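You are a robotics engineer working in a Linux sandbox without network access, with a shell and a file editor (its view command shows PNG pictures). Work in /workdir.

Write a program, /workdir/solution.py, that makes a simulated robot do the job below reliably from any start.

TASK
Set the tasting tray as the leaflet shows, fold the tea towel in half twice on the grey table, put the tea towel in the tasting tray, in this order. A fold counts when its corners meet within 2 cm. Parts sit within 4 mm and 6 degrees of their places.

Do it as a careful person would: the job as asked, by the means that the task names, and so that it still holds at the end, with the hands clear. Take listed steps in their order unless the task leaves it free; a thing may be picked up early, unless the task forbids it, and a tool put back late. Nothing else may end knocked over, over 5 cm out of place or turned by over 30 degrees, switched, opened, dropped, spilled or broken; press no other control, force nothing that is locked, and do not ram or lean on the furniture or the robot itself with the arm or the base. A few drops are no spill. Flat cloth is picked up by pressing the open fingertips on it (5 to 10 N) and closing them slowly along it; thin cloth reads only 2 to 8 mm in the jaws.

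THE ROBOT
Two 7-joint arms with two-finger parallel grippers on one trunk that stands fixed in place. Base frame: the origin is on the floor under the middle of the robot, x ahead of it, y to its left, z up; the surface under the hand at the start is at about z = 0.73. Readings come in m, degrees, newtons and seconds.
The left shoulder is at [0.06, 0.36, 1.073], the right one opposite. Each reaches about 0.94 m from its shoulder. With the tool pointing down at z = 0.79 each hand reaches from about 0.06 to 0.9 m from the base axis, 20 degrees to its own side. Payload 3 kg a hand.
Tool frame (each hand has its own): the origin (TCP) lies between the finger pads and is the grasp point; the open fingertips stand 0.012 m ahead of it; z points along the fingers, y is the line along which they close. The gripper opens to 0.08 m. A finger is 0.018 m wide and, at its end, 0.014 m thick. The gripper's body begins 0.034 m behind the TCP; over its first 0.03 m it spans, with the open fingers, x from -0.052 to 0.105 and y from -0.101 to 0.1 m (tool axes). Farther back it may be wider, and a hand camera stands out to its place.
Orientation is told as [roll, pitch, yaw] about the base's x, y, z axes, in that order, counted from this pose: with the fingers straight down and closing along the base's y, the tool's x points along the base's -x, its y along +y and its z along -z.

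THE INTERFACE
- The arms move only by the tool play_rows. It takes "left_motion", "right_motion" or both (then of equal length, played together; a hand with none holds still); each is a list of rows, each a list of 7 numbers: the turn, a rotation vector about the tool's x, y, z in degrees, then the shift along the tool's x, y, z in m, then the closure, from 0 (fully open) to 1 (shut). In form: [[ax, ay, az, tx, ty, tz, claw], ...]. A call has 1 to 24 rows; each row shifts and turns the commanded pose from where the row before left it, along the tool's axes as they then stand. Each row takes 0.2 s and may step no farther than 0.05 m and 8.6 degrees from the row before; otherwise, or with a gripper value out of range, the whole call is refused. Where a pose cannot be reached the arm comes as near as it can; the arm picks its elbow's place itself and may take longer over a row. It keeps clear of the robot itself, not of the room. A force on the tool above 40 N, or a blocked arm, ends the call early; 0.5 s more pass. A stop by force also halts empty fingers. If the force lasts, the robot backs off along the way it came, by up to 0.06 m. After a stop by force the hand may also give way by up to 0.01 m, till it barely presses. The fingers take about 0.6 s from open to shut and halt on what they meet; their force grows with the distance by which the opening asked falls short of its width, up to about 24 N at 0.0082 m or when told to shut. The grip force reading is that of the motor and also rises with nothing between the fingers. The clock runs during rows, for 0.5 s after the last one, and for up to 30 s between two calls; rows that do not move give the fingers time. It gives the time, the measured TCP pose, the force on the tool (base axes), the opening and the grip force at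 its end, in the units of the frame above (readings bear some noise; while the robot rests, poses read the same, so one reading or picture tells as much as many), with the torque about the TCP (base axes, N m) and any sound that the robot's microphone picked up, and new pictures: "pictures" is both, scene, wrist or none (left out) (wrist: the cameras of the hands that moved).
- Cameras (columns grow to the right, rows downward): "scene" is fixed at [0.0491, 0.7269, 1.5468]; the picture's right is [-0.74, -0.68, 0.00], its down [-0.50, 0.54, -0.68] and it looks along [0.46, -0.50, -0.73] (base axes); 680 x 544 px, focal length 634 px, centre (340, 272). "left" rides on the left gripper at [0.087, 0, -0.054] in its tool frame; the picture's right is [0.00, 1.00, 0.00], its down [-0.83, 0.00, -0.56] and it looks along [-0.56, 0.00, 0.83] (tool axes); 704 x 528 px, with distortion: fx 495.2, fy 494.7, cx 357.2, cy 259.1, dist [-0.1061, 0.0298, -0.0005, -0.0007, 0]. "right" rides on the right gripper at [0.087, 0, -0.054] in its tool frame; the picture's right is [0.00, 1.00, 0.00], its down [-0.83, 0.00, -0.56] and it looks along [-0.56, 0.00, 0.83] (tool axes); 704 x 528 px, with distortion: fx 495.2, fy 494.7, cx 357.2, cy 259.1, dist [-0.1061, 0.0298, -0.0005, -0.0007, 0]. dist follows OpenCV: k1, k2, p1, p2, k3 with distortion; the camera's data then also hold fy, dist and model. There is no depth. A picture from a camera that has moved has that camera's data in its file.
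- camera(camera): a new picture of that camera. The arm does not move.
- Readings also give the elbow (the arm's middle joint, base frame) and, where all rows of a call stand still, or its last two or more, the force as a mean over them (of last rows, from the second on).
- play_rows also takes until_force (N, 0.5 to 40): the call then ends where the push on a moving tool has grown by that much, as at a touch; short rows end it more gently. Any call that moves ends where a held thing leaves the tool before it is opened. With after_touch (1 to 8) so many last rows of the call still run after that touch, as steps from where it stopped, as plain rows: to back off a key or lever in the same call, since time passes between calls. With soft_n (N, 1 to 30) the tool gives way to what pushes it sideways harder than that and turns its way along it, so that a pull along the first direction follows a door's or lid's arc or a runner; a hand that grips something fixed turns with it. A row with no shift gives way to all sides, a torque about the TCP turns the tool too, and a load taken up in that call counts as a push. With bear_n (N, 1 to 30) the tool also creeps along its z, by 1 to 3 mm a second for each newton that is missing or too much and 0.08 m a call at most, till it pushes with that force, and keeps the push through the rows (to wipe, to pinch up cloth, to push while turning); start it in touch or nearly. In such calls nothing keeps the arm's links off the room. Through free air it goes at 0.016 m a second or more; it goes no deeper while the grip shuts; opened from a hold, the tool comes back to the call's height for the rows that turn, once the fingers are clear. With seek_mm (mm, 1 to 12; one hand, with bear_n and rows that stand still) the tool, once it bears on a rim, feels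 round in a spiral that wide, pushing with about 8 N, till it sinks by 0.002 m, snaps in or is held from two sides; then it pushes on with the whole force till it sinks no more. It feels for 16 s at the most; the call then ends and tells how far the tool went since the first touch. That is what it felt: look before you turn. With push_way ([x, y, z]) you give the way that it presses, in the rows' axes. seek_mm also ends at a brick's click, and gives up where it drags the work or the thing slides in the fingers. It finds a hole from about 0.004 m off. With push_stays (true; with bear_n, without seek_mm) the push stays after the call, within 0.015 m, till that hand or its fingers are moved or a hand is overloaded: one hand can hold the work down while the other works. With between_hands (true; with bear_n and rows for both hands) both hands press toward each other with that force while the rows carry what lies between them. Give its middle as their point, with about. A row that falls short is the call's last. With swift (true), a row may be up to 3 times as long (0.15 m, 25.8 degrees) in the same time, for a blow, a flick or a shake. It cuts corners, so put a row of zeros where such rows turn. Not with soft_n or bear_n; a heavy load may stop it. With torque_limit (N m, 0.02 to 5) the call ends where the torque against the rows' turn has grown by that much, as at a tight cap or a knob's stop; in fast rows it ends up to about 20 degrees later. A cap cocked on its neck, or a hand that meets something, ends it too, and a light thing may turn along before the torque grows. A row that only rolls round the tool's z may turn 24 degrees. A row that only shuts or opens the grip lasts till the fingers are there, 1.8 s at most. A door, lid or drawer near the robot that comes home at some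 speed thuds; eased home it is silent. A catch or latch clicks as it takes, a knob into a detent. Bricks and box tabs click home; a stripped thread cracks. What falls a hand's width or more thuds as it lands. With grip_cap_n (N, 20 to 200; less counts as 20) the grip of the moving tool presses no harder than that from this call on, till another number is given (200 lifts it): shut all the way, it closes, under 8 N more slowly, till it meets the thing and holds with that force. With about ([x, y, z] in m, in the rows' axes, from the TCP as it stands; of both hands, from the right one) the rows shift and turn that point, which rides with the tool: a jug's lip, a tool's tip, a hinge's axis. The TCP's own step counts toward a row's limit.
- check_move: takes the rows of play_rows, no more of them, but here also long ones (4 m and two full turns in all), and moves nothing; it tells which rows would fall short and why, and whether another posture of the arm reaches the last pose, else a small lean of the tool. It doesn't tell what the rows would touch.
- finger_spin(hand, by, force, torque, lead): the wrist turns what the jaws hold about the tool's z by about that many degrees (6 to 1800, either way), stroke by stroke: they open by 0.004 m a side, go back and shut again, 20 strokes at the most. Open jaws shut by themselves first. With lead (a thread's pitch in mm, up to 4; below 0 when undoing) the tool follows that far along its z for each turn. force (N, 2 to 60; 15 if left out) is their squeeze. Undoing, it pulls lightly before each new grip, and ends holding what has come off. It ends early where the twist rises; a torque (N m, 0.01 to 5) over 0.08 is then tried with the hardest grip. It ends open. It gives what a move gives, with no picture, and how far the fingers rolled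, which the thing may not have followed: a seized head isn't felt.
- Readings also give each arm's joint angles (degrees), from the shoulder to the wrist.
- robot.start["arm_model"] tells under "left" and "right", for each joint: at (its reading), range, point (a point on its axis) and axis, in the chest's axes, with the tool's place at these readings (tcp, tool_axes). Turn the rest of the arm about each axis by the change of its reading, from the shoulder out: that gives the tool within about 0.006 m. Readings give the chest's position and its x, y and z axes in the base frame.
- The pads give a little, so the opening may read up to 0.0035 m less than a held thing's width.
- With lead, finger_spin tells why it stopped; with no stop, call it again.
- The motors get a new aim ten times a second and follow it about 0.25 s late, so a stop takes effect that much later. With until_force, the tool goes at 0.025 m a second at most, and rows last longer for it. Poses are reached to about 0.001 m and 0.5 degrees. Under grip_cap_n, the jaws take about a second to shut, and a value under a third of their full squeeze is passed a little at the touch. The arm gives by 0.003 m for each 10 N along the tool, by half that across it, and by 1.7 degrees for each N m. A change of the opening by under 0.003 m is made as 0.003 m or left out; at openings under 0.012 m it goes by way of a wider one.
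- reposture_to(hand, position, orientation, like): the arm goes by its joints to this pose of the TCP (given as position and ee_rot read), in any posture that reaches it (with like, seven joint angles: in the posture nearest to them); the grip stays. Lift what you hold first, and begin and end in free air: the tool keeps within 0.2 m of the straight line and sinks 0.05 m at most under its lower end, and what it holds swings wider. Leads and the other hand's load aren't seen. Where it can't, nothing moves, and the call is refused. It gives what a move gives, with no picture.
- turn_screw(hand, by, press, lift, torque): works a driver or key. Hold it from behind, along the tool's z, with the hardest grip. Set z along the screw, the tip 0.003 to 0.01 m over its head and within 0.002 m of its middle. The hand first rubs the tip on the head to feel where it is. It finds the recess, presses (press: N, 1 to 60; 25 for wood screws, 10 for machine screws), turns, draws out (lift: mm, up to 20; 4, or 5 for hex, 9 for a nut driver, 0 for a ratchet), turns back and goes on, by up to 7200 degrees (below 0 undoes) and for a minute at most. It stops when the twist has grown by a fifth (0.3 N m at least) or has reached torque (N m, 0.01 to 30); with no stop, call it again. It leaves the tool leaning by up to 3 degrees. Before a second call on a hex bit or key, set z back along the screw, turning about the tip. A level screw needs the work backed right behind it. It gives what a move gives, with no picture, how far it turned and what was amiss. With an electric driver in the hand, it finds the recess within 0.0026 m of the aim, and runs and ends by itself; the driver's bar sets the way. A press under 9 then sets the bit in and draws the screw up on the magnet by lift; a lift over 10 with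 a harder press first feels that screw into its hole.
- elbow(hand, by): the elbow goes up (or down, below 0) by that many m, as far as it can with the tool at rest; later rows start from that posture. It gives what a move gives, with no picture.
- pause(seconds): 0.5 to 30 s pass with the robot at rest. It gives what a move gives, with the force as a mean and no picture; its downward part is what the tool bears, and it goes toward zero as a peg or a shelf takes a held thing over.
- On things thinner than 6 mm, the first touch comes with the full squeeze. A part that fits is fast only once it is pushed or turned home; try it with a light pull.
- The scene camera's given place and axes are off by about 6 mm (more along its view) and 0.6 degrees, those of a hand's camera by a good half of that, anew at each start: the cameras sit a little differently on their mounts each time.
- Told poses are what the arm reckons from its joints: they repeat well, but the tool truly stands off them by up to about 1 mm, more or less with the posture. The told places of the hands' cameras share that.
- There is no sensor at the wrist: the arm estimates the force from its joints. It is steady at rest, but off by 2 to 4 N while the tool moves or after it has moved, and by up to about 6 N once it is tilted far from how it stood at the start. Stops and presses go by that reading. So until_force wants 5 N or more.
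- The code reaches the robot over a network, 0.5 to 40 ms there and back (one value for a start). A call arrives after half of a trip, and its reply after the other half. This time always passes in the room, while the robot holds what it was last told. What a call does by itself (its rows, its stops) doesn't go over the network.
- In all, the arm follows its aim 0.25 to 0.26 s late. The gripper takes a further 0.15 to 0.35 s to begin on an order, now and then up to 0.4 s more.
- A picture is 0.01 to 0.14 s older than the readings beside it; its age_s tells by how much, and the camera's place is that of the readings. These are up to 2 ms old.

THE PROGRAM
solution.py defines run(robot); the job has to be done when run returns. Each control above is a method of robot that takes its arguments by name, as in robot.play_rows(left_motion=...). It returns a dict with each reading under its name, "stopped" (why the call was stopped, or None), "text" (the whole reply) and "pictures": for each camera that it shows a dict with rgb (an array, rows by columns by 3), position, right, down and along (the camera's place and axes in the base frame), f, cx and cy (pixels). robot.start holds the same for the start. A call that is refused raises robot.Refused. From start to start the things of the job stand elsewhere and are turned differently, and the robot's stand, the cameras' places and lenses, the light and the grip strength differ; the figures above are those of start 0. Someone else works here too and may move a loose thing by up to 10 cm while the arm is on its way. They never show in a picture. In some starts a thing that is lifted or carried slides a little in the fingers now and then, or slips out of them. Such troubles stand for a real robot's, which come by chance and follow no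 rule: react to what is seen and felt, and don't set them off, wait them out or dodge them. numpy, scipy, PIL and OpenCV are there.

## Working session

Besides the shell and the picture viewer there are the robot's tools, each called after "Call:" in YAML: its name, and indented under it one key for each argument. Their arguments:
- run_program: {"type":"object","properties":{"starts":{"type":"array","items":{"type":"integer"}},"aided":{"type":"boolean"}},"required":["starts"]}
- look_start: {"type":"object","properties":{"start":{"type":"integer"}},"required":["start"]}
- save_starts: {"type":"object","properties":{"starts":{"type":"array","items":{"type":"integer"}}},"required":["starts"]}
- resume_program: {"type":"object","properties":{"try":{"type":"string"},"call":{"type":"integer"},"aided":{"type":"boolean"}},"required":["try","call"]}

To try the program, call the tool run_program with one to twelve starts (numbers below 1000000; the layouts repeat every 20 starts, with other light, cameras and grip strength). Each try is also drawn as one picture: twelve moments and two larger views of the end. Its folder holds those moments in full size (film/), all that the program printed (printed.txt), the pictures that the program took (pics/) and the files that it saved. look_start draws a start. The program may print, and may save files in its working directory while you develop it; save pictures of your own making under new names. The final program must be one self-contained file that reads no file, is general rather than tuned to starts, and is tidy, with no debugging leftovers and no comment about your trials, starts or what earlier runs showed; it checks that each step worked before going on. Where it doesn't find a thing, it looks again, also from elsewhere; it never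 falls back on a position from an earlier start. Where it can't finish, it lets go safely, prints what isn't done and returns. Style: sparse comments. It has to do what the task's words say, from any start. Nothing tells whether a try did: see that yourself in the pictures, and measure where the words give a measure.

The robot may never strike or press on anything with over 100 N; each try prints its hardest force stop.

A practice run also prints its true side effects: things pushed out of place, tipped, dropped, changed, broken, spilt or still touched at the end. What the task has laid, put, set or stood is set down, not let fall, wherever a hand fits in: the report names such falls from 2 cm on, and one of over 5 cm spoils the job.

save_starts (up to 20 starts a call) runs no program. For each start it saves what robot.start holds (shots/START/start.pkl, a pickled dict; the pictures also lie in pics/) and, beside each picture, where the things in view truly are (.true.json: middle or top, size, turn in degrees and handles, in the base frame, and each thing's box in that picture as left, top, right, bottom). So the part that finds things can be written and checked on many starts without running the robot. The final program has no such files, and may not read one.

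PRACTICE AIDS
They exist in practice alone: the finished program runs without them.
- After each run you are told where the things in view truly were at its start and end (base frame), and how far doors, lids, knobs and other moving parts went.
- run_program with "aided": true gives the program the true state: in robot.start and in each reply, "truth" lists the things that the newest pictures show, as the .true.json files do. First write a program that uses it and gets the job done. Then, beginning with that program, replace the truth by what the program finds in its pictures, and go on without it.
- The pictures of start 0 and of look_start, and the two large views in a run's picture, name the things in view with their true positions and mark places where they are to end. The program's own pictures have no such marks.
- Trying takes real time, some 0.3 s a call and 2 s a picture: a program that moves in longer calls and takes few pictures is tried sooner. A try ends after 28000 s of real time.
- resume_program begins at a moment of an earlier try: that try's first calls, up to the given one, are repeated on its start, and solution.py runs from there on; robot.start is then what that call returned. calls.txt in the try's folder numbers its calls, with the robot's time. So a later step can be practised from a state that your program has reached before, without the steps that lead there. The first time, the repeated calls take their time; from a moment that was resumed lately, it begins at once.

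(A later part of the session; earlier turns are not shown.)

View /workdir/view/a.png

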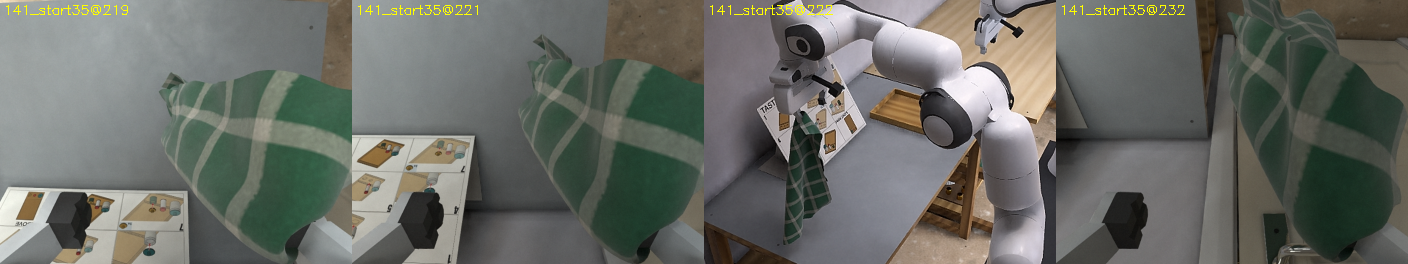

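```bash
cd /workdir; wc -l src/*.py dev/dbg.py; cat src/60_towel.py
```

```text
   76 src/00_head.py
  147 src/10_view.py
  272 src/20_parts.py
  311 src/30_arms.py
  360 src/40_tray.py
  142 src/50_cloth.py
  548 src/60_towel.py
   56 dev/dbg.py
 1912 total

# ---------------------------------------------------------------- folding the towel

# Axes to lean the hand about: any, the one that keeps both fingertips equally high, and the pinched ridge.
ANY, LEVEL, RIDGE = tuple(range(0, 360, 30)), (90, 270), (0, 180)
FACING = {"left": -90.0, "right": 90.0}


@dataclass
class Grip:
    xy: np.ndarray
    yaw: float
    opening: float = 0.05
    still: tuple = (0.0, 0.0)
    dip: float = 0.0   # degrees by which the moving finger stands lower
    pitch: float = 0.0


def sides(corners):
    """Lengths of the left, far, right and near side."""
    return np.linalg.norm(np.roll(corners, -1, 0) - corners, axis=1)


def diagonals(corners):
    return np.linalg.norm(corners[:2] - corners[2:], axis=1)


def bisector(corners, k):
    return unit(unit(corners[k - 1] - corners[k]) + unit(corners[k - 3] - corners[k]))


def crease(corners):
    """(middle, heading, length) of the line that best folds the far corners onto the near ones."""
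    spans = corners[1:3] - corners[::3]
    offset = (corners[0] + corners[1] - corners[2] - corners[3]) / 2
    turns = heading(offset) + np.arange(-10, 10, 0.1)
    turn = min(turns, key=lambda t: (offset @ way(t + 90)) ** 2 + np.mean((spans @ way(t)) ** 2))
    return corners.mean(0), turn, np.linalg.norm(offset)


def abreast(y, gap, places):
    """Points for both hands, side by side, at each (x, height)."""
    return {hand: [at(np.array([x, y]) + gap / 2 * OUTWARD[hand], z) for x, z in places] for hand in HANDS}


class TowelFolder:
    def __init__(self, bench):
        self.bench, self.arms = bench, bench.arms
        self.folds = 0
        self.tips_tried = 0
        self.misses = 0
        self.spreads = 0
        self.pulls = 0
        self.length = LONG
        self.lined_up = False
        self.place = bench.tray.spot(0.13, 0.5)

    # The free part of the table: from its near edge to the leaflet, and leftwards from the tray.
    @property
    def near(self):
        edge = self.bench.near_edge
        return edge[0] + edge[1] * (self.right + 0.3) if edge else self.bench.tray.row[0] - 0.093

    @property
    def far(self):
        feet = [self.bench.leaflet_x(self.right + y) for y in (0.05, 0.45)] if self.bench.leaflet else []
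        return min(feet + [self.near + 0.42])

    @property
    def right(self):
        return max(self.bench.tray.spot(ahead, 0.105)[1] for ahead in (-0.04, 0.32))

    @property
    def lane(self):
        return float(np.clip(0.52, self.near + 0.17, self.far - 0.17))

    @property
    def flat_place(self):
        return np.array([self.near + np.clip(0.63 - self.near, 0.16, 0.17), self.centre_line(0.35)])

    def centre_line(self, room):
        """Where both arms work easily on something that needs this much room from the tray."""
        return max(self.right + room, np.interp(self.near, (0.25, 0.47), (-0.02, 0.08)))

    def posture(self, hand, point, yaw, bearings=ANY, pitch=0.0):
        """(cost, axes) with the least lean that the arm needs here, about one of these axes."""
        body = hand_points(0.05)
        body = body[body[:, 2] < -0.03]
        best = (np.inf, None)
        for lean in range(0, 41 if bearings == LEVEL else 76, 5):
            if lean / 40 > best[0]:
                break
            for bearing in bearings if lean else (0,):
                axes = Rotation.from_rotvec(np.radians(lean) * np.r_[way(yaw + bearing), 0]).as_matrix() @ tool(yaw, pitch)
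                effort = strain(hand, point, axes)
                cost = lean / (15 if bearings == LEVEL else 40) + effort ** 2 + 10 * max(0.0, effort - 0.7)
                if cost < best[0]:
                    points = body @ axes.T + point
                    over = points[points[:, 0] > self.near - 0.01, 2].min(initial=2) - TABLE
                    cost += 10 * ramp(min(self.bench.room(points), over), 0.01, -0.01)
                    best = min(best, (cost, axes), key=lambda b: b[0])
        return best

    def yaw(self, hand):
        return heading(self.arms.axes(hand)[:, 1]) - 90

    def holding(self, hand):
        return self.arms.opening[hand] == 0 and 0.0008 < self.arms.width(hand) < 0.025

    def lead(self, paths, yaws, step=0.03, bearings=ANY, pitch=0.0):
        """Carry the towel along straight legs."""
        poses = {hand: [] for hand in paths}
        last = {hand: self.arms.point(hand) for hand in paths}
        for goals in zip(*paths.values()):
            count = int(max(np.linalg.norm(goal - last[hand]) for hand, goal in zip(paths, goals)) / 0.15) + 1
            for hand, goal in zip(paths, goals):
                points = np.linspace(last[hand], goal, count + 1)[1:]
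                poses[hand] += [(p, self.posture(hand, p, yaws[hand], bearings, pitch)[1]) for p in points]
                last[hand] = goal
        self.carry(poses, step)

    def carry(self, poses, step):
        stopped = self.arms.follow(poses, step)
        if stopped or not all(map(self.holding, poses)):
            raise Trouble(f"the towel was not carried through ({stopped})")
        if any(np.linalg.norm(self.arms.point(hand) - path[-1][0]) > 0.02 for hand, path in poses.items()):
            raise Trouble("a hand fell short with the towel")

    def press(self, hands, depth):
        """Feel down for the cloth and press on it; a stop ends the press of both hands, so both touch first."""
        arms = self.arms
        for hand in hands:
            if not arms.move(hand, at(arms.point(hand), 0.004), step=0.004, until_force=8):
                raise Trouble("the fingers did not reach the towel")
        arms.shift(hands, -depth * UP)
        note("   press", [(round((arms.point(h)[2] - TABLE) * 1e3, 1), round(arms.force(h)[2])) for h in hands])

    def work_fingers(self, openings, still):
        """Open or shut slowly while pressing; a stop by force halts the fingers, so go on after it."""
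        if still is None:
            self.arms.grip_each(dict.fromkeys(openings, 0.018))
        for _ in range(3 if still else 0):
            stroke = max(abs(self.arms.width(hand) - opening) for hand, opening in openings.items())
            if stroke < 0.012 or not self.arms.grip_each(openings, int(stroke / 0.0037), still):
                break
            note("  halted", [self.arms.width(h) for h in openings])
        self.arms.grip_each(openings)

    def bite(self, depth, still):
        """Press, shut the fingers and lift a little; still tells for each hand which finger keeps its place."""
        arms, hands = self.arms, list(still)
        self.press(hands, max(depth, min(0.0025 + 0.0012 * self.misses, 0.005)))
        self.work_fingers(dict.fromkeys(hands, 0.0), still if np.any(list(still.values())) else None)
        if all(map(self.holding, hands)):
            arms.shift(hands, 0.02 * UP, 0.005)
        note("  pinched", [arms.width(h) for h in hands])
        if not all(map(self.holding, hands)):
            self.misses += 1
            self.let_go(hands)
            raise Trouble("the towel is not in the fingers")
        self.misses = 0

    def hover(self, grips, pile=0.025):
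        """Bring the fingers just over the cloth; pile is how high it may lie there."""
        for hand, grip in grips.items():
            self.arms.opening[hand] = grip.opening
            axes = self.posture(hand, at(grip.xy, 0.013), grip.yaw, LEVEL, grip.pitch)[1]
            axes = Rotation.from_rotvec(np.r_[normal(grip.still), 0] * -grip.dip, degrees=True).as_matrix() @ axes
            self.bench.travel(hand, at(grip.xy, pile + 0.05), axes, step=0.048)
            self.arms.move(hand, at(grip.xy, pile + 0.015), axes, 0.02)

    def pinch(self, grips, pile=0.025, depth=0.0025):
        self.hover(grips, pile)
        self.bite(depth, {hand: grip.still for hand, grip in grips.items()})

    def tip_grip(self, hand, tip):
        """Across a narrow tip, else along one of its edges."""
        self.tips_tried += 1
        xy = tip.point + 0.02 * tip.inward
        turns = (0, 180) if tip.angle < 65 and self.tips_tried % 3 else (45, 135, -45, -135)
        yaw = min((wrap(heading(tip.inward) + turn) for turn in turns),
                  key=lambda y: self.posture(hand, at(xy, 0.013), y, LEVEL)[0] + abs(y - FACING[hand] / 2) / 200)
        note("  tip", hand, (tip.point * 1e3).round(), round(tip.angle), round(yaw))
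        return {hand: Grip(xy, yaw)}

    def lift_off(self, hands):
        self.arms.follow({h: [(p, self.posture(h, p, self.yaw(h))[1])] for h in hands for p in [self.arms.point(h) + 0.07 * UP]}, 0.02)

    def let_go(self, hands):
        self.arms.grip(hands, 0.045)
        self.lift_off(hands)

    def cloth_at(self, hand, xy, distance, yaw=0.0):
        view = self.bench.look_at(hand, at(xy + 0.11 * distance * way(yaw)), distance, yaw)
        return Cloth(view, Grid.around(xy, 0.42, 0.001), self.bench.tray)

    def look(self):
        """The whole towel, with both hands clear of it."""
        bench = self.bench
        elsewhere = [bench.tray.spot(*spot) for spot in ((0.13, 0.5), (0.18, 0.05), (0.2, 0.75), (0.0, 0.3), (0.35, 0.3))]
        for xy in [self.place] + elsewhere:
            for distance in ((0.52, 0.46, 0.34)[self.folds], 0.56, 0.62):
                hand, other = HANDS if xy[1] > self.right + 0.03 else HANDS[::-1]
                if dist(self.arms.point(other), PARK[other]) > 0.02:
                    bench.park(other)
                cloth = self.cloth_at(hand, xy, distance)
                if cloth.area < 0.004:
                    break
                self.place = xy = cloth.middle
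                if cloth.whole or distance > 0.6:
                    return cloth
        raise Trouble("the towel was not found")

    def fetch(self, cloth):
        """Bring the towel over from the tray's side."""
        self.bench.park("left")
        self.pinch({"right": Grip(cloth.deepest(), 90.0, 0.04)}, 0.06)
        above = at((self.lane, self.right + 0.3), 0.45)
        self.lead({"right": [at(self.arms.point("right"), 0.45), above, at(above, 0.07)]}, FACING)
        self.let_go(["right"])
        self.place = above[:2]

    def trail(self, height):
        """Let the towel hang from the left hand and draw it over the table's edge; the tip of its tail is then a corner."""
        start = np.array([self.near, max(self.right + 0.14, -0.12)])
        held = self.arms.point("left")
        self.lead({"left": [at(held, 0.25), at((held[:2] + start) / 2, 0.48), at(start - [0.05, 0], 0.48), at(start - [0.05, 0], height - 0.06)]}, FACING, 0.04)
        self.arms.wait(0.5)
        rec(self, "hang")
        path = ((0.1, 0.02, height - 0.03), (0.32, 0.08, height), (0.31, 0.25, 0.75 * height), (0.29, 0.44, 0.06))
        self.lead({"left": [at(start + [x, y], z) for x, y, z in path]}, FACING, 0.03)
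        self.place = start + [0.2, 0.26]
        return self.arms.point("left")

    def open_out(self, cloth):
        """Get hold of two opposite corners and lay the towel down as two triangles."""
        arms = self.arms
        if self.posture("left", at(cloth.deepest(), 0.013), -90, LEVEL)[0] > 4:
            return self.fetch(cloth)
        tip = cloth.farthest(cloth.middle + [0.05, 0])
        first = cloth.deepest() if self.folds else tip.point + 0.06 * tip.inward
        self.pinch({"left": Grip(first, min(heading(tip.inward), wrap(heading(tip.inward) + 180), key=lambda y: abs(y + 45)))}, 0.04)
        self.folds = self.spreads = 0
        end = self.trail(0.27)
        for least in (0.39, 0.37, 0.3):
            self.let_go(["left"])
            tail = self.look().farthest(end)
            rec(self, "tail", tail=tail.point, length=dist(tail.point, end), angle=tail.angle)
            self.pinch(self.tip_grip("left", tail), 0.035)
            end = self.trail(0.36)
            tail = self.cloth_at("right", self.place - [0.04, 0.18], 0.46, 20).farthest(end)
            rec(self, "tail", tail=tail.point, length=dist(tail.point, end), angle=tail.angle)
            if dist(tail.point, end) > least:
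                break
            self.bench.park("right")
        else:
            raise Trouble("the towel does not hang out")
        self.pinch(self.tip_grip("right", tail), 0.035)
        gap = dist(*map(arms.point, HANDS))
        y, end = self.centre_line(0.37), np.clip(0.36, self.near + 0.05, self.far - 0.29)
        self.lead({hand: [arms.point(hand) + 0.08 * UP] for hand in HANDS}, {hand: self.yaw(hand) for hand in HANDS})
        self.lead(abreast(y - 0.03, gap, [(self.lane, 0.35)]), FACING)
        gap = self.tauten(V['span'])
        rec(self, "diagonal", gap=gap)
        gap -= 0.008 + 0.3 * max(0.0, gap - LONG)
        self.lead(abreast(y, gap, [(self.far - 0.03, 0.32)] + self.downhill(end, 0.025)), FACING)
        self.let_go(HANDS)
        self.place = np.array([end + 0.12, y])

    def downhill(self, end, height):
        """From before the leaflet towards the robot, gently at first so that the tail trails."""
        return [(end + (self.far - 0.03 - end) * run, height + (0.27 - height) * drop)
                for run, drop in ((1, 1), (0.68, 0.8), (0.38, 0.54), (0.14, 0.24), (0, 0))]

    def over_edge(self, y, gap, hang, yaws, end, height, pitch=0.0):
        """Let the cloth down in front of the table and draw it over the edge, so that its tail cannot tuck under."""
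        self.lead(abreast(y, gap, [(self.near - 0.035, hang + 0.05)]), yaws, 0.03, RIDGE, pitch)
        self.arms.wait(0.5)
        reach = hang - 0.06
        places = [(-0.03, reach), (0.5 * reach, max(0.6 * reach, height + 0.03)), (reach, height + 0.018), (end, height)]
        self.lead(abreast(y, gap, [(self.near + x, z) for x, z in places]), yaws, 0.02, RIDGE, pitch)

    def edge_grip(self, cloth, tip, along, side):
        """At this end of a long edge, which runs along from it with the towel on that side."""
        ring = cloth.outline[np.abs(np.linalg.norm(cloth.outline - tip, axis=1) - 0.058) < 0.002]
        border = unit(ring[(ring @ side).argmax()] - tip) if len(ring) else side
        tip = tip + 0.004 * self.misses * along
        if border @ along < 0.45:
            return Grip(tip + 0.013 * along + 0.028 * side, heading(along), 0.036)
        return Grip(tip + 0.025 * unit(along + border), heading(along), 0.045)

    def tauten(self, longest, force=6):
        """Draw the hands apart until the towel between them is straight; returns their gap."""
        arms = self.arms
        line = arms.point("left") - arms.point("right")
        arms.shift(["left"], unit(line) * (longest - np.linalg.norm(line)), 0.005, until_force=force)
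        note("  span", round(np.linalg.norm(line), 3), round(dist(*map(arms.point, HANDS)), 3), [arms.width(h) for h in HANDS])
        return dist(*map(arms.point, HANDS))

    def spread(self, cloth, ends, side):
        """Hang the towel from its far long edge and lay it flat, the same face up."""
        arms = self.arms
        self.spreads, self.pulls = self.spreads + 1, 0
        right, left = sorted(ends, key=lambda p: p[1])
        along = unit(left - right)
        grips = {"left": self.edge_grip(cloth, left, -along, side), "right": self.edge_grip(cloth, right, along, side)}
        self.pinch(grips)
        rec(self, "edge", grips={h: [g.xy, g.yaw, g.opening] for h, g in grips.items()})
        gap, y = dist(*map(arms.point, HANDS)), self.flat_place[1]
        self.lead({hand: [arms.point(hand) + np.r_[0.05 * side, 0.12]] for hand in HANDS}, {hand: self.yaw(hand) for hand in HANDS})
        self.lead(abreast(y, gap, [(self.lane, 0.34)]), FACING)
        gap = self.tauten(LONG - 0.02) - 0.008
        rec(self, "hung")
        end = self.flat_place[0] - self.near + 0.105
        self.over_edge(y, gap, SHORT, FACING, end, 0.045)
        # A step back on the way down turns the pinched border outward; opening under pressure then undoes the pinch.
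        self.lead(abreast(y, gap, [(self.near + end - x, z) for x, z in ((0, 0.034), (0.008, 0.019), (0, 0.019))]), FACING, 0.008, LEVEL)
        rec(self, "laid")
        self.press(HANDS, 0.002)
        self.work_fingers(dict.fromkeys(HANDS, 0.036), dict.fromkeys(HANDS, (-1.0, 0.0)))
        self.lift_off(HANDS)
        self.place = np.array([self.near + 0.18, y])

    def draw_apart(self, corners, moves):
        """Press on two corners and move each by so much; that takes out pleats, waves and shear."""
        arms = self.arms
        self.pulls += 1
        ends = dict(zip(HANDS, sorted(moves, key=(1, 0, 3, 2).index)))
        spots = {hand: corners[k] + 0.036 * bisector(corners, k) for hand, k in ends.items()}
        grips = {hand: Grip(spots[hand], FACING[hand], 0.01) for hand in sorted(HANDS, key=lambda h: spots[h][0])}
        if dist(*spots.values()) < SHORT:
            nearer = next(iter(grips))
            grips[nearer] = Grip(spots[nearer], FACING[nearer] / 2, 0.01, pitch=-15)
        self.hover(grips)
        self.press(HANDS, 0.003)
        arms.follow({h: [(arms.point(h) + np.r_[moves[k], 0], arms.axes(h))] for h, k in ends.items()}, 0.0025, bear_n=12)
        rec(self, "pulled", moves=list(moves.values()))
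        note("  pulled", {k: (m * 1e3).round() for k, m in moves.items()}, [arms.force(h) for h in HANDS])
        self.lift_off(HANDS)
        self.bench.step_aside("right")

    def stretch(self, corners, k):
        """Draw the side that follows this corner to its full length."""
        start, end, beyond, before = np.roll(corners, -k, 0)
        along, pull = unit(beyond - before), (SHORT, LONG)[k % 2] - dist(start, end) + 0.01
        back = np.clip((pull + (start + end - before - beyond) @ along) / 2, 0, pull)
        self.draw_apart(corners, {k: -back * along, (k + 1) % 4: (pull - back) * along})

    def square_up(self, corners):
        """Draw out the shorter diagonal, and bring the towel to its place with it."""
        lengths, middle = diagonals(corners), corners.mean(0)
        k = lengths.argmin()
        pull = unit(corners[k] - middle) * (np.ptp(lengths) / 4 + 0.004)
        shift = np.clip(self.flat_place - middle, -0.03, 0.03)
        self.draw_apart(corners, {k: shift + pull, k + 2: shift - pull})

    def slide(self, hand, xy, yaw, goals):
        """Press the open fingers on the cloth and slide it through these (xy, yaw)."""
        arms = self.arms
        arms.opening[hand] = 0.08
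        self.bench.travel(hand, at(xy, 0.07), tool(yaw), step=0.048)
        arms.move(hand, at(xy, 0.035), tool(yaw), 0.02)
        self.press([hand], 0.001)
        height = arms.point(hand)[2] - TABLE
        arms.follow({hand: [(at(p, height), tool(turned)) for p, turned in goals]}, 0.012)
        note("   slid", arms.force(hand))
        arms.shift([hand], 0.07 * UP, 0.02)

    def draw(self, y, gap, places, step=0.02):
        """Carry the fold through each (x from the table's edge, height, lean), leaning as nearly so as the arms allow."""
        poses = {hand: [] for hand in HANDS}
        for x, height, wish in places:
            points = {hand: path[0] for hand, path in abreast(y, gap, [(self.near + x, height)]).items()}

            def axes(hand, lean):
                return Rotation.from_euler("y", lean, degrees=True).as_matrix() @ tool(FACING[hand])

            def cost(lean):
                return abs(lean - wish) / 100 + 20 * ramp(max(strain(h, points[h], axes(h, lean)) for h in HANDS), 0.7, 3)

            lean = min(range(-20, 60), key=cost)
            for hand in HANDS:
                poses[hand].append((points[hand], axes(hand, lean)))
        self.carry(poses, step)

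    def fold_lengthwise(self, corners):
        """Pinch a ridge between the near and the far half, let both hang, and lay them down one on the other."""
        arms, half = self.arms, SHORT / 2
        opening, inset, lean, off = V["fold1"]
        middle, turn, length = crease(corners)
        middle = middle + off * way(turn - 90)
        self.pinch({hand: Grip(middle - (length / 2 - inset) * way(yaw), yaw, opening)
                    for hand, yaw in (("left", turn - 180), ("right", turn))}, 0.02, 0.004)
        rec(self, "held")
        self.folds = 1
        gap, y = dist(*map(arms.point, HANDS)) + 0.001, self.centre_line(V["y1"])
        self.draw(middle[1], gap, [(middle[0] - self.near, half + 0.045, 0)])
        rec(self, "hung")
        self.draw(y, gap, [(-0.04, half + 0.045, 0), (-0.04, half - 0.035, lean)], 0.03)
        self.draw(y, gap, [(0.03, half * 0.58, lean), (half * 0.62, 0.08, lean), (half - 0.015, 0.08, lean)])
        self.draw(y, gap, [(half + 0.025, 0.06, 0.8 * lean), (half + 0.045, 0.04, 0.58 * lean)], 0.01)
        rec(self, "laid")
        self.place = np.array([self.near + 0.045 + half / 2, y])
        arms.grip(HANDS, 0.03)
        arms.shift(HANDS, np.array([0.025, 0, 0]), 0.005)
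        arms.shift(HANDS, 0.05 * UP, 0.02)

    def beyond_end(self, xy):
        return xy[1] - np.polyval(self.bench.left_end[::-1], xy[0])

    def overhang(self, corners):
        """How far the strip stands out over the table's end; it droops there, so go by its other end."""
        left, right = corners[:2].mean(0), corners[2:].mean(0)
        if self.beyond_end(left) < -0.01:
            self.length = dist(left, right)
        return self.beyond_end(right + self.length * unit(left - right))

    def push_out(self, corners):
        """Slide the strip by its leading end until it stands out a little over the table's end."""
        along = unit(corners[0] + corners[1] - corners[2] - corners[3])
        xy, shift = corners[:2].mean(0) - 0.06 * along, V["over"] - self.overhang(corners)
        if shift < 0:
            xy, shift = corners[2:].mean(0) + 0.06 * along, shift - 0.05
        self.slide("left", xy, heading(along) - 180, [(xy + shift * along, heading(along) - 180)])
        self.place = corners.mean(0) + shift * along

    def fold_across(self, corners):
        """Take the strip's overhanging end flat between the fingers and turn it over onto the other end."""
        arms = self.arms
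        along = unit(corners[0] + corners[1] - corners[2] - corners[3])
        edge = corners[0] - V["inset"] * normal(along)
        start = edge + (0.0145 - self.beyond_end(edge)) * along
        length = self.length - 2 * (self.overhang(corners) - 0.0145) - V["short"]

        def pose(run, height, roll):
            # The upper half is laid a little askew; drawing the packet into the tray shifts it back.
            askew = max(run, 0) / length * V["hedge"]
            return at(start - run * along + askew * normal(along), height), spin(heading(along) - 90) @ tool(0, 0, roll)

        arms.opening["left"] = 0.07
        arms.follow({"left": [pose(-0.06, 0.2, -40), pose(-0.07, 0.005, -80)]})
        if arms.move("left", *pose(0.0035, 0.005, -80), 0.02):
            raise Trouble("the hand did not reach the table's end")
        arms.opening["left"] = 0.02
        arms.move("left", *pose(0, 0.005, -80))
        arms.grip(["left"], 0.0)
        rec(self, "clamped")
        for leg in V["path"]:
            self.carry({"left": [pose(share * length, height, roll) for share, height, roll in leg]}, 0.018)
        self.folds, self.lined_up, self.place = 2, False, (corners[:2].mean(0) + 3 * corners[2:].mean(0)) / 4
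        arms.grip(["left"], 0.036)
        arms.follow({"left": [pose(length + 0.03, 0.045, 35), pose(length + 0.05, 0.1, 35)]}, 0.008)

    def line_up(self, corners):
        """Slide the packet beside the tray, with its first fold towards the tray."""
        tray, middle = self.bench.tray, corners.mean(0)
        facing = heading(corners[1] + corners[2] - corners[0] - corners[3]) + 90 * (not self.lined_up)
        self.place, self.lined_up = tray.spot(0.17, 0.24), True
        self.bench.park("left")
        self.slide("right", middle, facing, [((middle + self.place) / 2 + [0, 0.02], tray.yaw), (self.place, tray.yaw)])

    def put_in_tray(self, corners):
        """Take the packet by its last fold and draw it over the tray's side."""
        arms, tray = self.arms, self.bench.tray
        onward = unit(corners[2] + corners[3] - corners[0] - corners[1])
        self.bench.park("left")
        opening, inside, dip, depth, share = V["put"]
        xy = corners[3] + share * (corners[2] - corners[3]) + (opening / 2 - inside) * onward
        self.pinch({"right": Grip(xy, heading(onward) + 90, opening, -onward, dip)}, depth=depth)
        rec(self, "held"); V.get("pic") and arms.look("right")
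        self.place = tray.spot(0.185, 0)
        path = [at(tray.spot(0.182 + (share - 0.5) * LONG / 2, left), height) for left, height in V["over_wall"]]
        self.lead({"right": path}, {"right": tray.yaw}, 0.015)
        arms.grip(["right"], 0.025)
        arms.shift(["right"], np.r_[0.012 * way(tray.yaw - 90), 0.006], 0.006)
        arms.shift(["right"], 0.07 * UP, 0.02)

    def is_rectangle(self, cloth, corners, width, length, slack, ragged):
        turn = heading(corners[0] + corners[1] - corners[2] - corners[3]) - 90
        return (cloth.whole and abs(turn) < 20 and cloth.raggedness(corners) < ragged
                and np.abs(sides(corners) - [width, length] * 2).max() < slack)

    def step(self):
        """Look, and do what the towel's shape calls for; returns whether it lies folded in the tray."""
        cloth = self.look()
        corners = cloth.corners()
        lack = [SHORT, LONG] * 2 - sides(corners)
        note("LOOK", self.folds, "area %.4f" % cloth.area, cloth.whole, (sides(corners) * 1e3).round(), (diagonals(corners) * 1e3).round(), "rag %.0f" % (cloth.raggedness(corners) * 1e3), spy(self, False))
        rec(self, "look", False, corners=corners, folds=self.folds, area=cloth.area, rag=cloth.raggedness(corners))
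        if self.folds == 2 and self.bench.tray.gap(cloth.middle) < -0.05:
            return True
        if self.folds == 2 and self.lined_up and self.is_rectangle(cloth, corners, LONG / 2, SHORT / 2, 0.05, 0.04):
            if self.bench.tray.gap(corners).min() > 0.04:
                self.put_in_tray(corners)
            else:
                self.line_up(corners)
        elif self.folds == 2 and self.is_rectangle(cloth, corners, SHORT / 2, LONG / 2, 0.05, 0.04):
            self.line_up(corners)
        elif self.folds == 1 and self.is_rectangle(cloth, corners, SHORT / 2, LONG, 0.04, 0.04):
            if not self.bench.left_end:
                self.bench.find_table_end(self.near + 0.2)
            if abs(self.overhang(corners) - V['over']) > 0.005:
                self.push_out(corners)
            else:
                self.fold_across(corners)
        elif self.is_rectangle(cloth, corners, SHORT, LONG, 0.07, 0.035) and lack.max() > 0.007 and self.pulls < 5:
            self.stretch(corners, lack.argmax())
        elif self.is_rectangle(cloth, corners, SHORT, LONG, 0.022, V["rag"]):
            self.folds = 0
            if (np.ptp(diagonals(corners)) > 0.007 or dist(corners.mean(0), self.flat_place) > 0.025) and self.pulls < 8:
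                self.square_up(corners)
            else:
                self.fold_lengthwise(corners)
        elif not self.folds and self.spreads < 3 and cloth.area > 0.064 and (edge := cloth.long_edge()):
            self.spread(cloth, *edge)
        else:
            self.open_out(cloth)
        return False

    def recover(self):
        """Lower what is held onto the table and get the hands clear."""
        arms = self.arms
        held = [hand for hand in HANDS if self.holding(hand)]
        for hand in HANDS:
            if hand not in held:
                if arms.point(hand)[2] < TABLE + 0.1:
                    self.let_go([hand])
                arms.move(hand, arms.point(hand) + np.r_[0.12 * OUTWARD[hand], 0.05])
        if held:
            middle = np.mean([arms.point(hand) for hand in held], axis=0)
            self.place = np.array([self.lane, np.clip(middle[1], self.right + 0.27, self.right + 0.45)])
            if middle[2] > TABLE + 0.1 or middle[0] < self.near + 0.1:
                places = {hand: arms.point(hand)[:2] + self.place - middle[:2] for hand in held}
                for height in (max(middle[2] - TABLE, 0.3), 0.06):
                    arms.follow({h: [(p, self.posture(h, p, self.yaw(h))[1])] for h in held for p in [at(places[h], height)]}, 0.03)
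            self.let_go(held)
        for hand in HANDS:
            arms.untangle(hand)

    def run(self):
        for _ in range(40):
            try:
                if self.step():
                    return
            except Trouble as trouble:
                note("TROUBLE", trouble)
                self.recover()
        raise Trouble("the towel could not be folded")
```

```bash
cd /workdir; cat src/50_cloth.py; cat dev/dbg.py
```

```text
# ---------------------------------------------------------------- seeing the towel

LONG, SHORT = 0.442, 0.293


def normal(v):
    return np.array([-v[1], v[0]])


def disc(radius):
    return cv2.getStructuringElement(cv2.MORPH_ELLIPSE, (2 * radius + 1,) * 2)


@dataclass
class Tip:
    point: np.ndarray
    inward: np.ndarray
    angle: float


class Cloth:
    """The towel's outline on a level plane, as one picture shows it."""

    def __init__(self, view, grid, tray, height=0.003):
        self.grid = grid
        rgb, valid = view.chart(grid, height)
        r, b = hues(blur(rgb, 1.0))
        grey = valid & (is_grey(r, b) > 0.5) & (rgb.mean(2) > 35)
        r, b = (v - (np.median(v[grey]) if grey.sum() > 2000 else 0) for v in (r, b))
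        green = (-(r + b) / 2).astype(np.float32)
        local = tray.local(grid.points())
        allowed = valid & ~((local[..., 0] < 0.045) & (local[..., 1] < 0.125)) & (rgb.max(2) > 14)
        deep = allowed & (green > 0.15) & (r < -0.12) & (b < -0.05)
        deep = cv2.morphologyEx(deep.astype(np.uint8), cv2.MORPH_OPEN, disc(2))
        beside = cv2.dilate(deep, disc(12))
        bare = grey & (beside == 0) & (np.abs(green) < 0.05)
        green -= cv2.blur(green * bare, (81, 81)) / (cv2.blur(bare.astype(np.float32), (81, 81)) + 0.01)
        # The pale stripes are only a little greener than the table.
        pale = allowed & (green > np.maximum(0.038, 0.45 * cv2.dilate(green * deep, disc(2)))) & (r < 0.05)
        mask = cv2.morphologyEx(pale.astype(np.uint8) & beside, cv2.MORPH_OPEN, disc(1))
        mask = cv2.morphologyEx(mask, cv2.MORPH_CLOSE, disc(7))
        contours = cv2.findContours(mask, cv2.RETR_EXTERNAL, cv2.CHAIN_APPROX_NONE)[0]
        contour = max(contours, key=cv2.contourArea, default=np.zeros((1, 1, 2), np.int32))
        self.mask = cv2.drawContours(np.zeros_like(mask), [contour], 0, 1, -1)
        self.area = self.mask.sum() * grid.cell ** 2
        self.middle = grid.xy(ndimage.center_of_mass(self.mask))
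        self.outline = ndimage.gaussian_filter1d(grid.xy(contour[:, 0, ::-1]), 1.5, axis=0, mode="wrap")
        self.seen = grid.read(cv2.erode(np.pad(valid[1:-1, 1:-1], 1).astype(np.uint8), disc(3)), self.outline) > 0.5
        self.whole = self.seen.mean() > 0.985
        a, c = slopes(blur(np.log(rgb[..., 0] + 8), 1.0))
        weave = (a + 1j * c) ** 4 / (a * a + c * c + 1e-6) ** 1.5 * cv2.erode(self.mask, disc(3))
        self.weave = [blur(v, 9) for v in (weave.real, weave.imag, np.abs(weave))]

    def covers(self, xy):
        return self.grid.read(self.mask, np.asarray(xy)) > 0.5

    def tips(self, arm):
        """The outline's convex corners, judged over so many cells."""
        points = self.outline
        before, after = (np.roll(points, n, 0) - points for n in (arm, -arm))
        before, after = (v / (np.linalg.norm(v, axis=1)[:, None] + 1e-9) for v in (before, after))
        angle = np.degrees(np.arccos(np.clip((before * after).sum(1), -1, 1)))
        angle[~self.covers(points + 0.006 * (before + after)) | ~self.seen] = 180
        sharp = (angle < 130) & (angle == ndimage.minimum_filter1d(angle, 61, mode="wrap"))
        return [Tip(points[k], unit(before[k] + after[k]), angle[k]) for k in np.nonzero(sharp)[0]]

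    def farthest(self, origin):
        """The outline's tip that lies farthest from this point."""
        point = self.outline[np.linalg.norm(self.outline - origin[:2], axis=1).argmax()]
        ring = point + 0.055 * np.array([way(turn) for turn in range(0, 360, 3)])
        inside = self.covers(ring)
        return Tip(point, unit((ring[inside] - point).sum(0) + 0.01 * (self.middle - point)), 360 * inside.mean())

    def deepest(self):
        return self.grid.xy(np.unravel_index(cv2.distanceTransform(self.mask, cv2.DIST_L2, 3).argmax(), self.mask.shape))

    def checks(self, points):
        """The way that the checks run at these points, as a fourfold angle in complex form."""
        real, imag, total = (self.grid.read(v, points) for v in self.weave)
        return (real + 1j * imag) / (total + 1e-3)

    def long_edge(self):
        """(ends, way into the towel) of the neatest long edge that lies on top, on the far side; the checks run with it."""
        best = (np.inf, None)
        for corner, end in permutations(self.tips(28) + self.tips(42), 2):
            along, length = unit(end.point - corner.point), dist(corner.point, end.point)
            side = np.sign(corner.inward @ normal(along)) * normal(along)
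            if (70 < corner.angle < 128 and 0.35 < corner.inward @ along < 0.92 and end.inward @ along < -0.3
                    and side[0] < -0.6 and 0.78 * LONG < length < 1.06 * LONG):
                ways = self.checks(corner.point + 0.028 * side + np.arange(0.04, 0.27, 0.01)[:, None] * along)
                first = ways[:5].mean()
                parallel = (first / complex(*along) ** 4).real / (abs(first) + 0.02)
                steady = (ways[11:].mean() * first.conjugate()).real / (abs(first) + 0.1)
                flaws = abs(length - LONG) / 0.02 + sum(max(0, tip.angle - 98) for tip in (corner, end)) / 15
                note("   edge", (corner.point * 1e3).round(), (end.point * 1e3).round(), round(steady, 2), round(parallel, 2), round(flaws, 2))
                free = not self.covers(corner.point - 0.009 * side + np.arange(0.03, 0.075, 0.01)[:, None] * along).any()
                if free and parallel > 0.4 and steady > 0.25:
                    best = min(best, (flaws - 10 * steady - 5 * parallel, ((corner.point, end.point), side)), key=lambda e: e[0])
        return best[1]

    def side(self, start, end):
        """The outline near the start of this side, as a line (point, direction)."""
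        along = unit(end - start)
        run, off = (self.outline - start) @ along, (self.outline - start) @ normal(along)
        step = np.roll(self.outline, 5, 0) - np.roll(self.outline, -5, 0)
        near = (run > 0.012) & (run < 0.08) & (np.abs(off) < 0.03) & self.seen
        near &= np.abs(step @ along) > 2 * np.abs(step @ normal(along))
        if near.sum() < 15:
            return None
        middle = np.median(self.outline[near], axis=0)
        if np.ptp(run[near]) < 0.04:
            return middle, along
        line = cv2.fitLine((self.outline[near] * 1e3).astype(np.float32), cv2.DIST_L1, 0, 0.01, 0.01).ravel()
        return line[2:] / 1e3, line[:2].astype(float)

    def corner(self, guess, first, second):
        """Where the two sides meet that run from about here in these directions, or None."""
        for _ in range(2):
            lines = [self.side(guess, guess + direction) for direction in (first, second)]
            if not all(lines) or abs(lines[0][1] @ normal(lines[1][1])) < 0.5:
                return None
            (p, u), (q, v) = lines
            guess = p + u * ((q - p) @ normal(v)) / (u @ normal(v))
        return guess

    def corners(self):
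        """Near left, far left, far right and near right, taking the outline for a rectangle."""
        box = cv2.boxPoints(cv2.minAreaRect((self.outline * 1e3).astype(np.float32))).astype(float) / 1e3
        middle = box.mean(0)
        box = sorted(box, key=lambda p: -heading(p - middle))
        box = [self.outline[((self.outline - middle) @ (unit(box[k] - box[k - 1]) + unit(box[k] - box[k - 3]))).argmax()]
               for k in range(4)]
        fitted = [self.corner(box[k], box[k - 1] - box[k], box[k - 3] - box[k]) for k in range(4)]
        return np.array([rough if fine is None else fine for rough, fine in zip(box, fitted)])

    def raggedness(self, corners):
        """How far the outline and the figure of these corners part."""
        figure = np.concatenate([np.linspace(corners[k - 1], corners[k], 150) for k in range(4)])
        gaps = np.linalg.norm(figure[:, None] - self.outline[::2], axis=2)
        return float(max(gaps.min(0).max(), gaps.min(1).max()))



import time as _time, pickle as _pickle
_log = open("log.txt", "w", buffering=1)
_trace = open("trace.txt", "w", buffering=1)
_t0 = _time.time()
_n = [0, 0.0]
np.set_printoptions(suppress=True, linewidth=200, legacy="1.25")
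def note(*a):
    print("%4.0f %4.0f #%d" % (_time.time() - _t0, _n[1], _n[0]), *a, file=_log)
class Traced:
    def __init__(self, robot):
        self._r = robot; self.start = robot.start; self.Refused = robot.Refused; self.truth = {}
        self._see(robot.start)
        try: _pickle.dump(Arms(robot).lens, open("lens.pkl", "wb"))
        except Exception: pass
    def _see(self, r):
        for t in r.get("truth") or []:
            if "centre" in t or t["name"] not in self.truth: self.truth[t["name"]] = t
    def __getattr__(self, name):
        f = getattr(self._r, name)
        def g(**k):
            r = f(**k); _n[0] += 1; self.last = r; _n[1] = r.get("time", _n[1]); self._see(r)
            s = "#%d %.1f %s " % (_n[0], _n[1], name)
            for h in ("left", "right"):
                if h + "_motion" in k:
                    m = np.array(k[h + "_motion"])
                    s += "%s[%d %s c%.2f] p%s r%s f%s w%.4f g%.0f " % (h[0].upper(), len(m), (m[:, 3:6].sum(0) * 1e3).round(1), m[-1, 6], np.array(r[h + "_position"]), np.array(r[h + "_ee_rot"]), np.array(r[h + "_contact_force"]), r[h + "_gripper_width"], r[h + "_grip_force"])
            s += str({a: b for a, b in k.items() if "motion" not in a and a != "pictures"}) + " " + str(r.get("stopped") or "")
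            extra = [l for l in r.get("text", "").splitlines() if l.strip() and not l.startswith(("left_", "right_", "time", "chest", "stopped", "right joints", "left joints"))]
            print(s, *([] if name == "camera" else extra), file=_trace)
            return r
        return g
TRUE = dict(zip([p.name for p in LEAFLET_ORDER], ['tasting cup', 'infuser basket', 'cup lid', 'sand timer', 'leaf caddy', 'caddy lid']))
def spy(folder, shot=True):
    robot = folder.arms.robot
    if not robot.truth: return ""
    if shot: robot.camera(camera="scene")
    t = robot.truth.get("tea towel")
    if not t or "own_corners" not in t: return "?"
    c = np.array(t["own_corners"])
    return "T%s o%.2f S%d/%d" % (str((c * 1e3 - [0, 0, 730]).round().astype(int).tolist()).replace(" ", ""), t["lies_open"], round(max(np.linalg.norm(p - q) for p in c for q in c) * 1e3), round(max(dist(p, q) for p in c for q in c) * 1e3))
import json as _json
_data = open("data.txt", "w", buffering=1)
V = {}
def rec(folder, tag, shot=True, **k):
    robot = folder.arms.robot
    if shot and robot.truth: robot.camera(camera="scene")
    t = robot.truth.get("tea towel") or {}
    A = folder.arms
    d = dict(tag=tag, n=_n[0], t=_n[1], T=t.get("own_corners"), top=t.get("top_z"), **{h: A.point(h).tolist() + A.now[h + "_ee_rot"] + [A.width(h)] for h in HANDS}, **k)
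    print(_json.dumps(d, default=lambda a: np.asarray(a).tolist()), file=_data)
def draw_variants(rng):
    for k, o in CHOICES.items(): V[k] = o[rng.integers(len(o))]
V.update(hedge=.007, span=.56, fold1=(.045,.007,55,0), rag=.022, y1=.42, over=.021, lip=(.04,.016,.46,.001), over_wall2=((0.16,.06),(0.10,.063),(0.04,.058),(-.02,.055),(-.055,.048),(-.062,.027)), over_wall=((0.19,.06),(0.14,.063),(0.08,.058),(0.02,.052),(-.015,.046),(-.025,.026)), put=(.078,.068,1.5,.005,.46), inset=.06, short=.010,
         path=[[(.035,.04,-70),(.15,.105,-48),(.325,.148,-22),(.5,.157,0)],[(.675,.14,22),(.87,.072,42),(1,.04,35)]])
```

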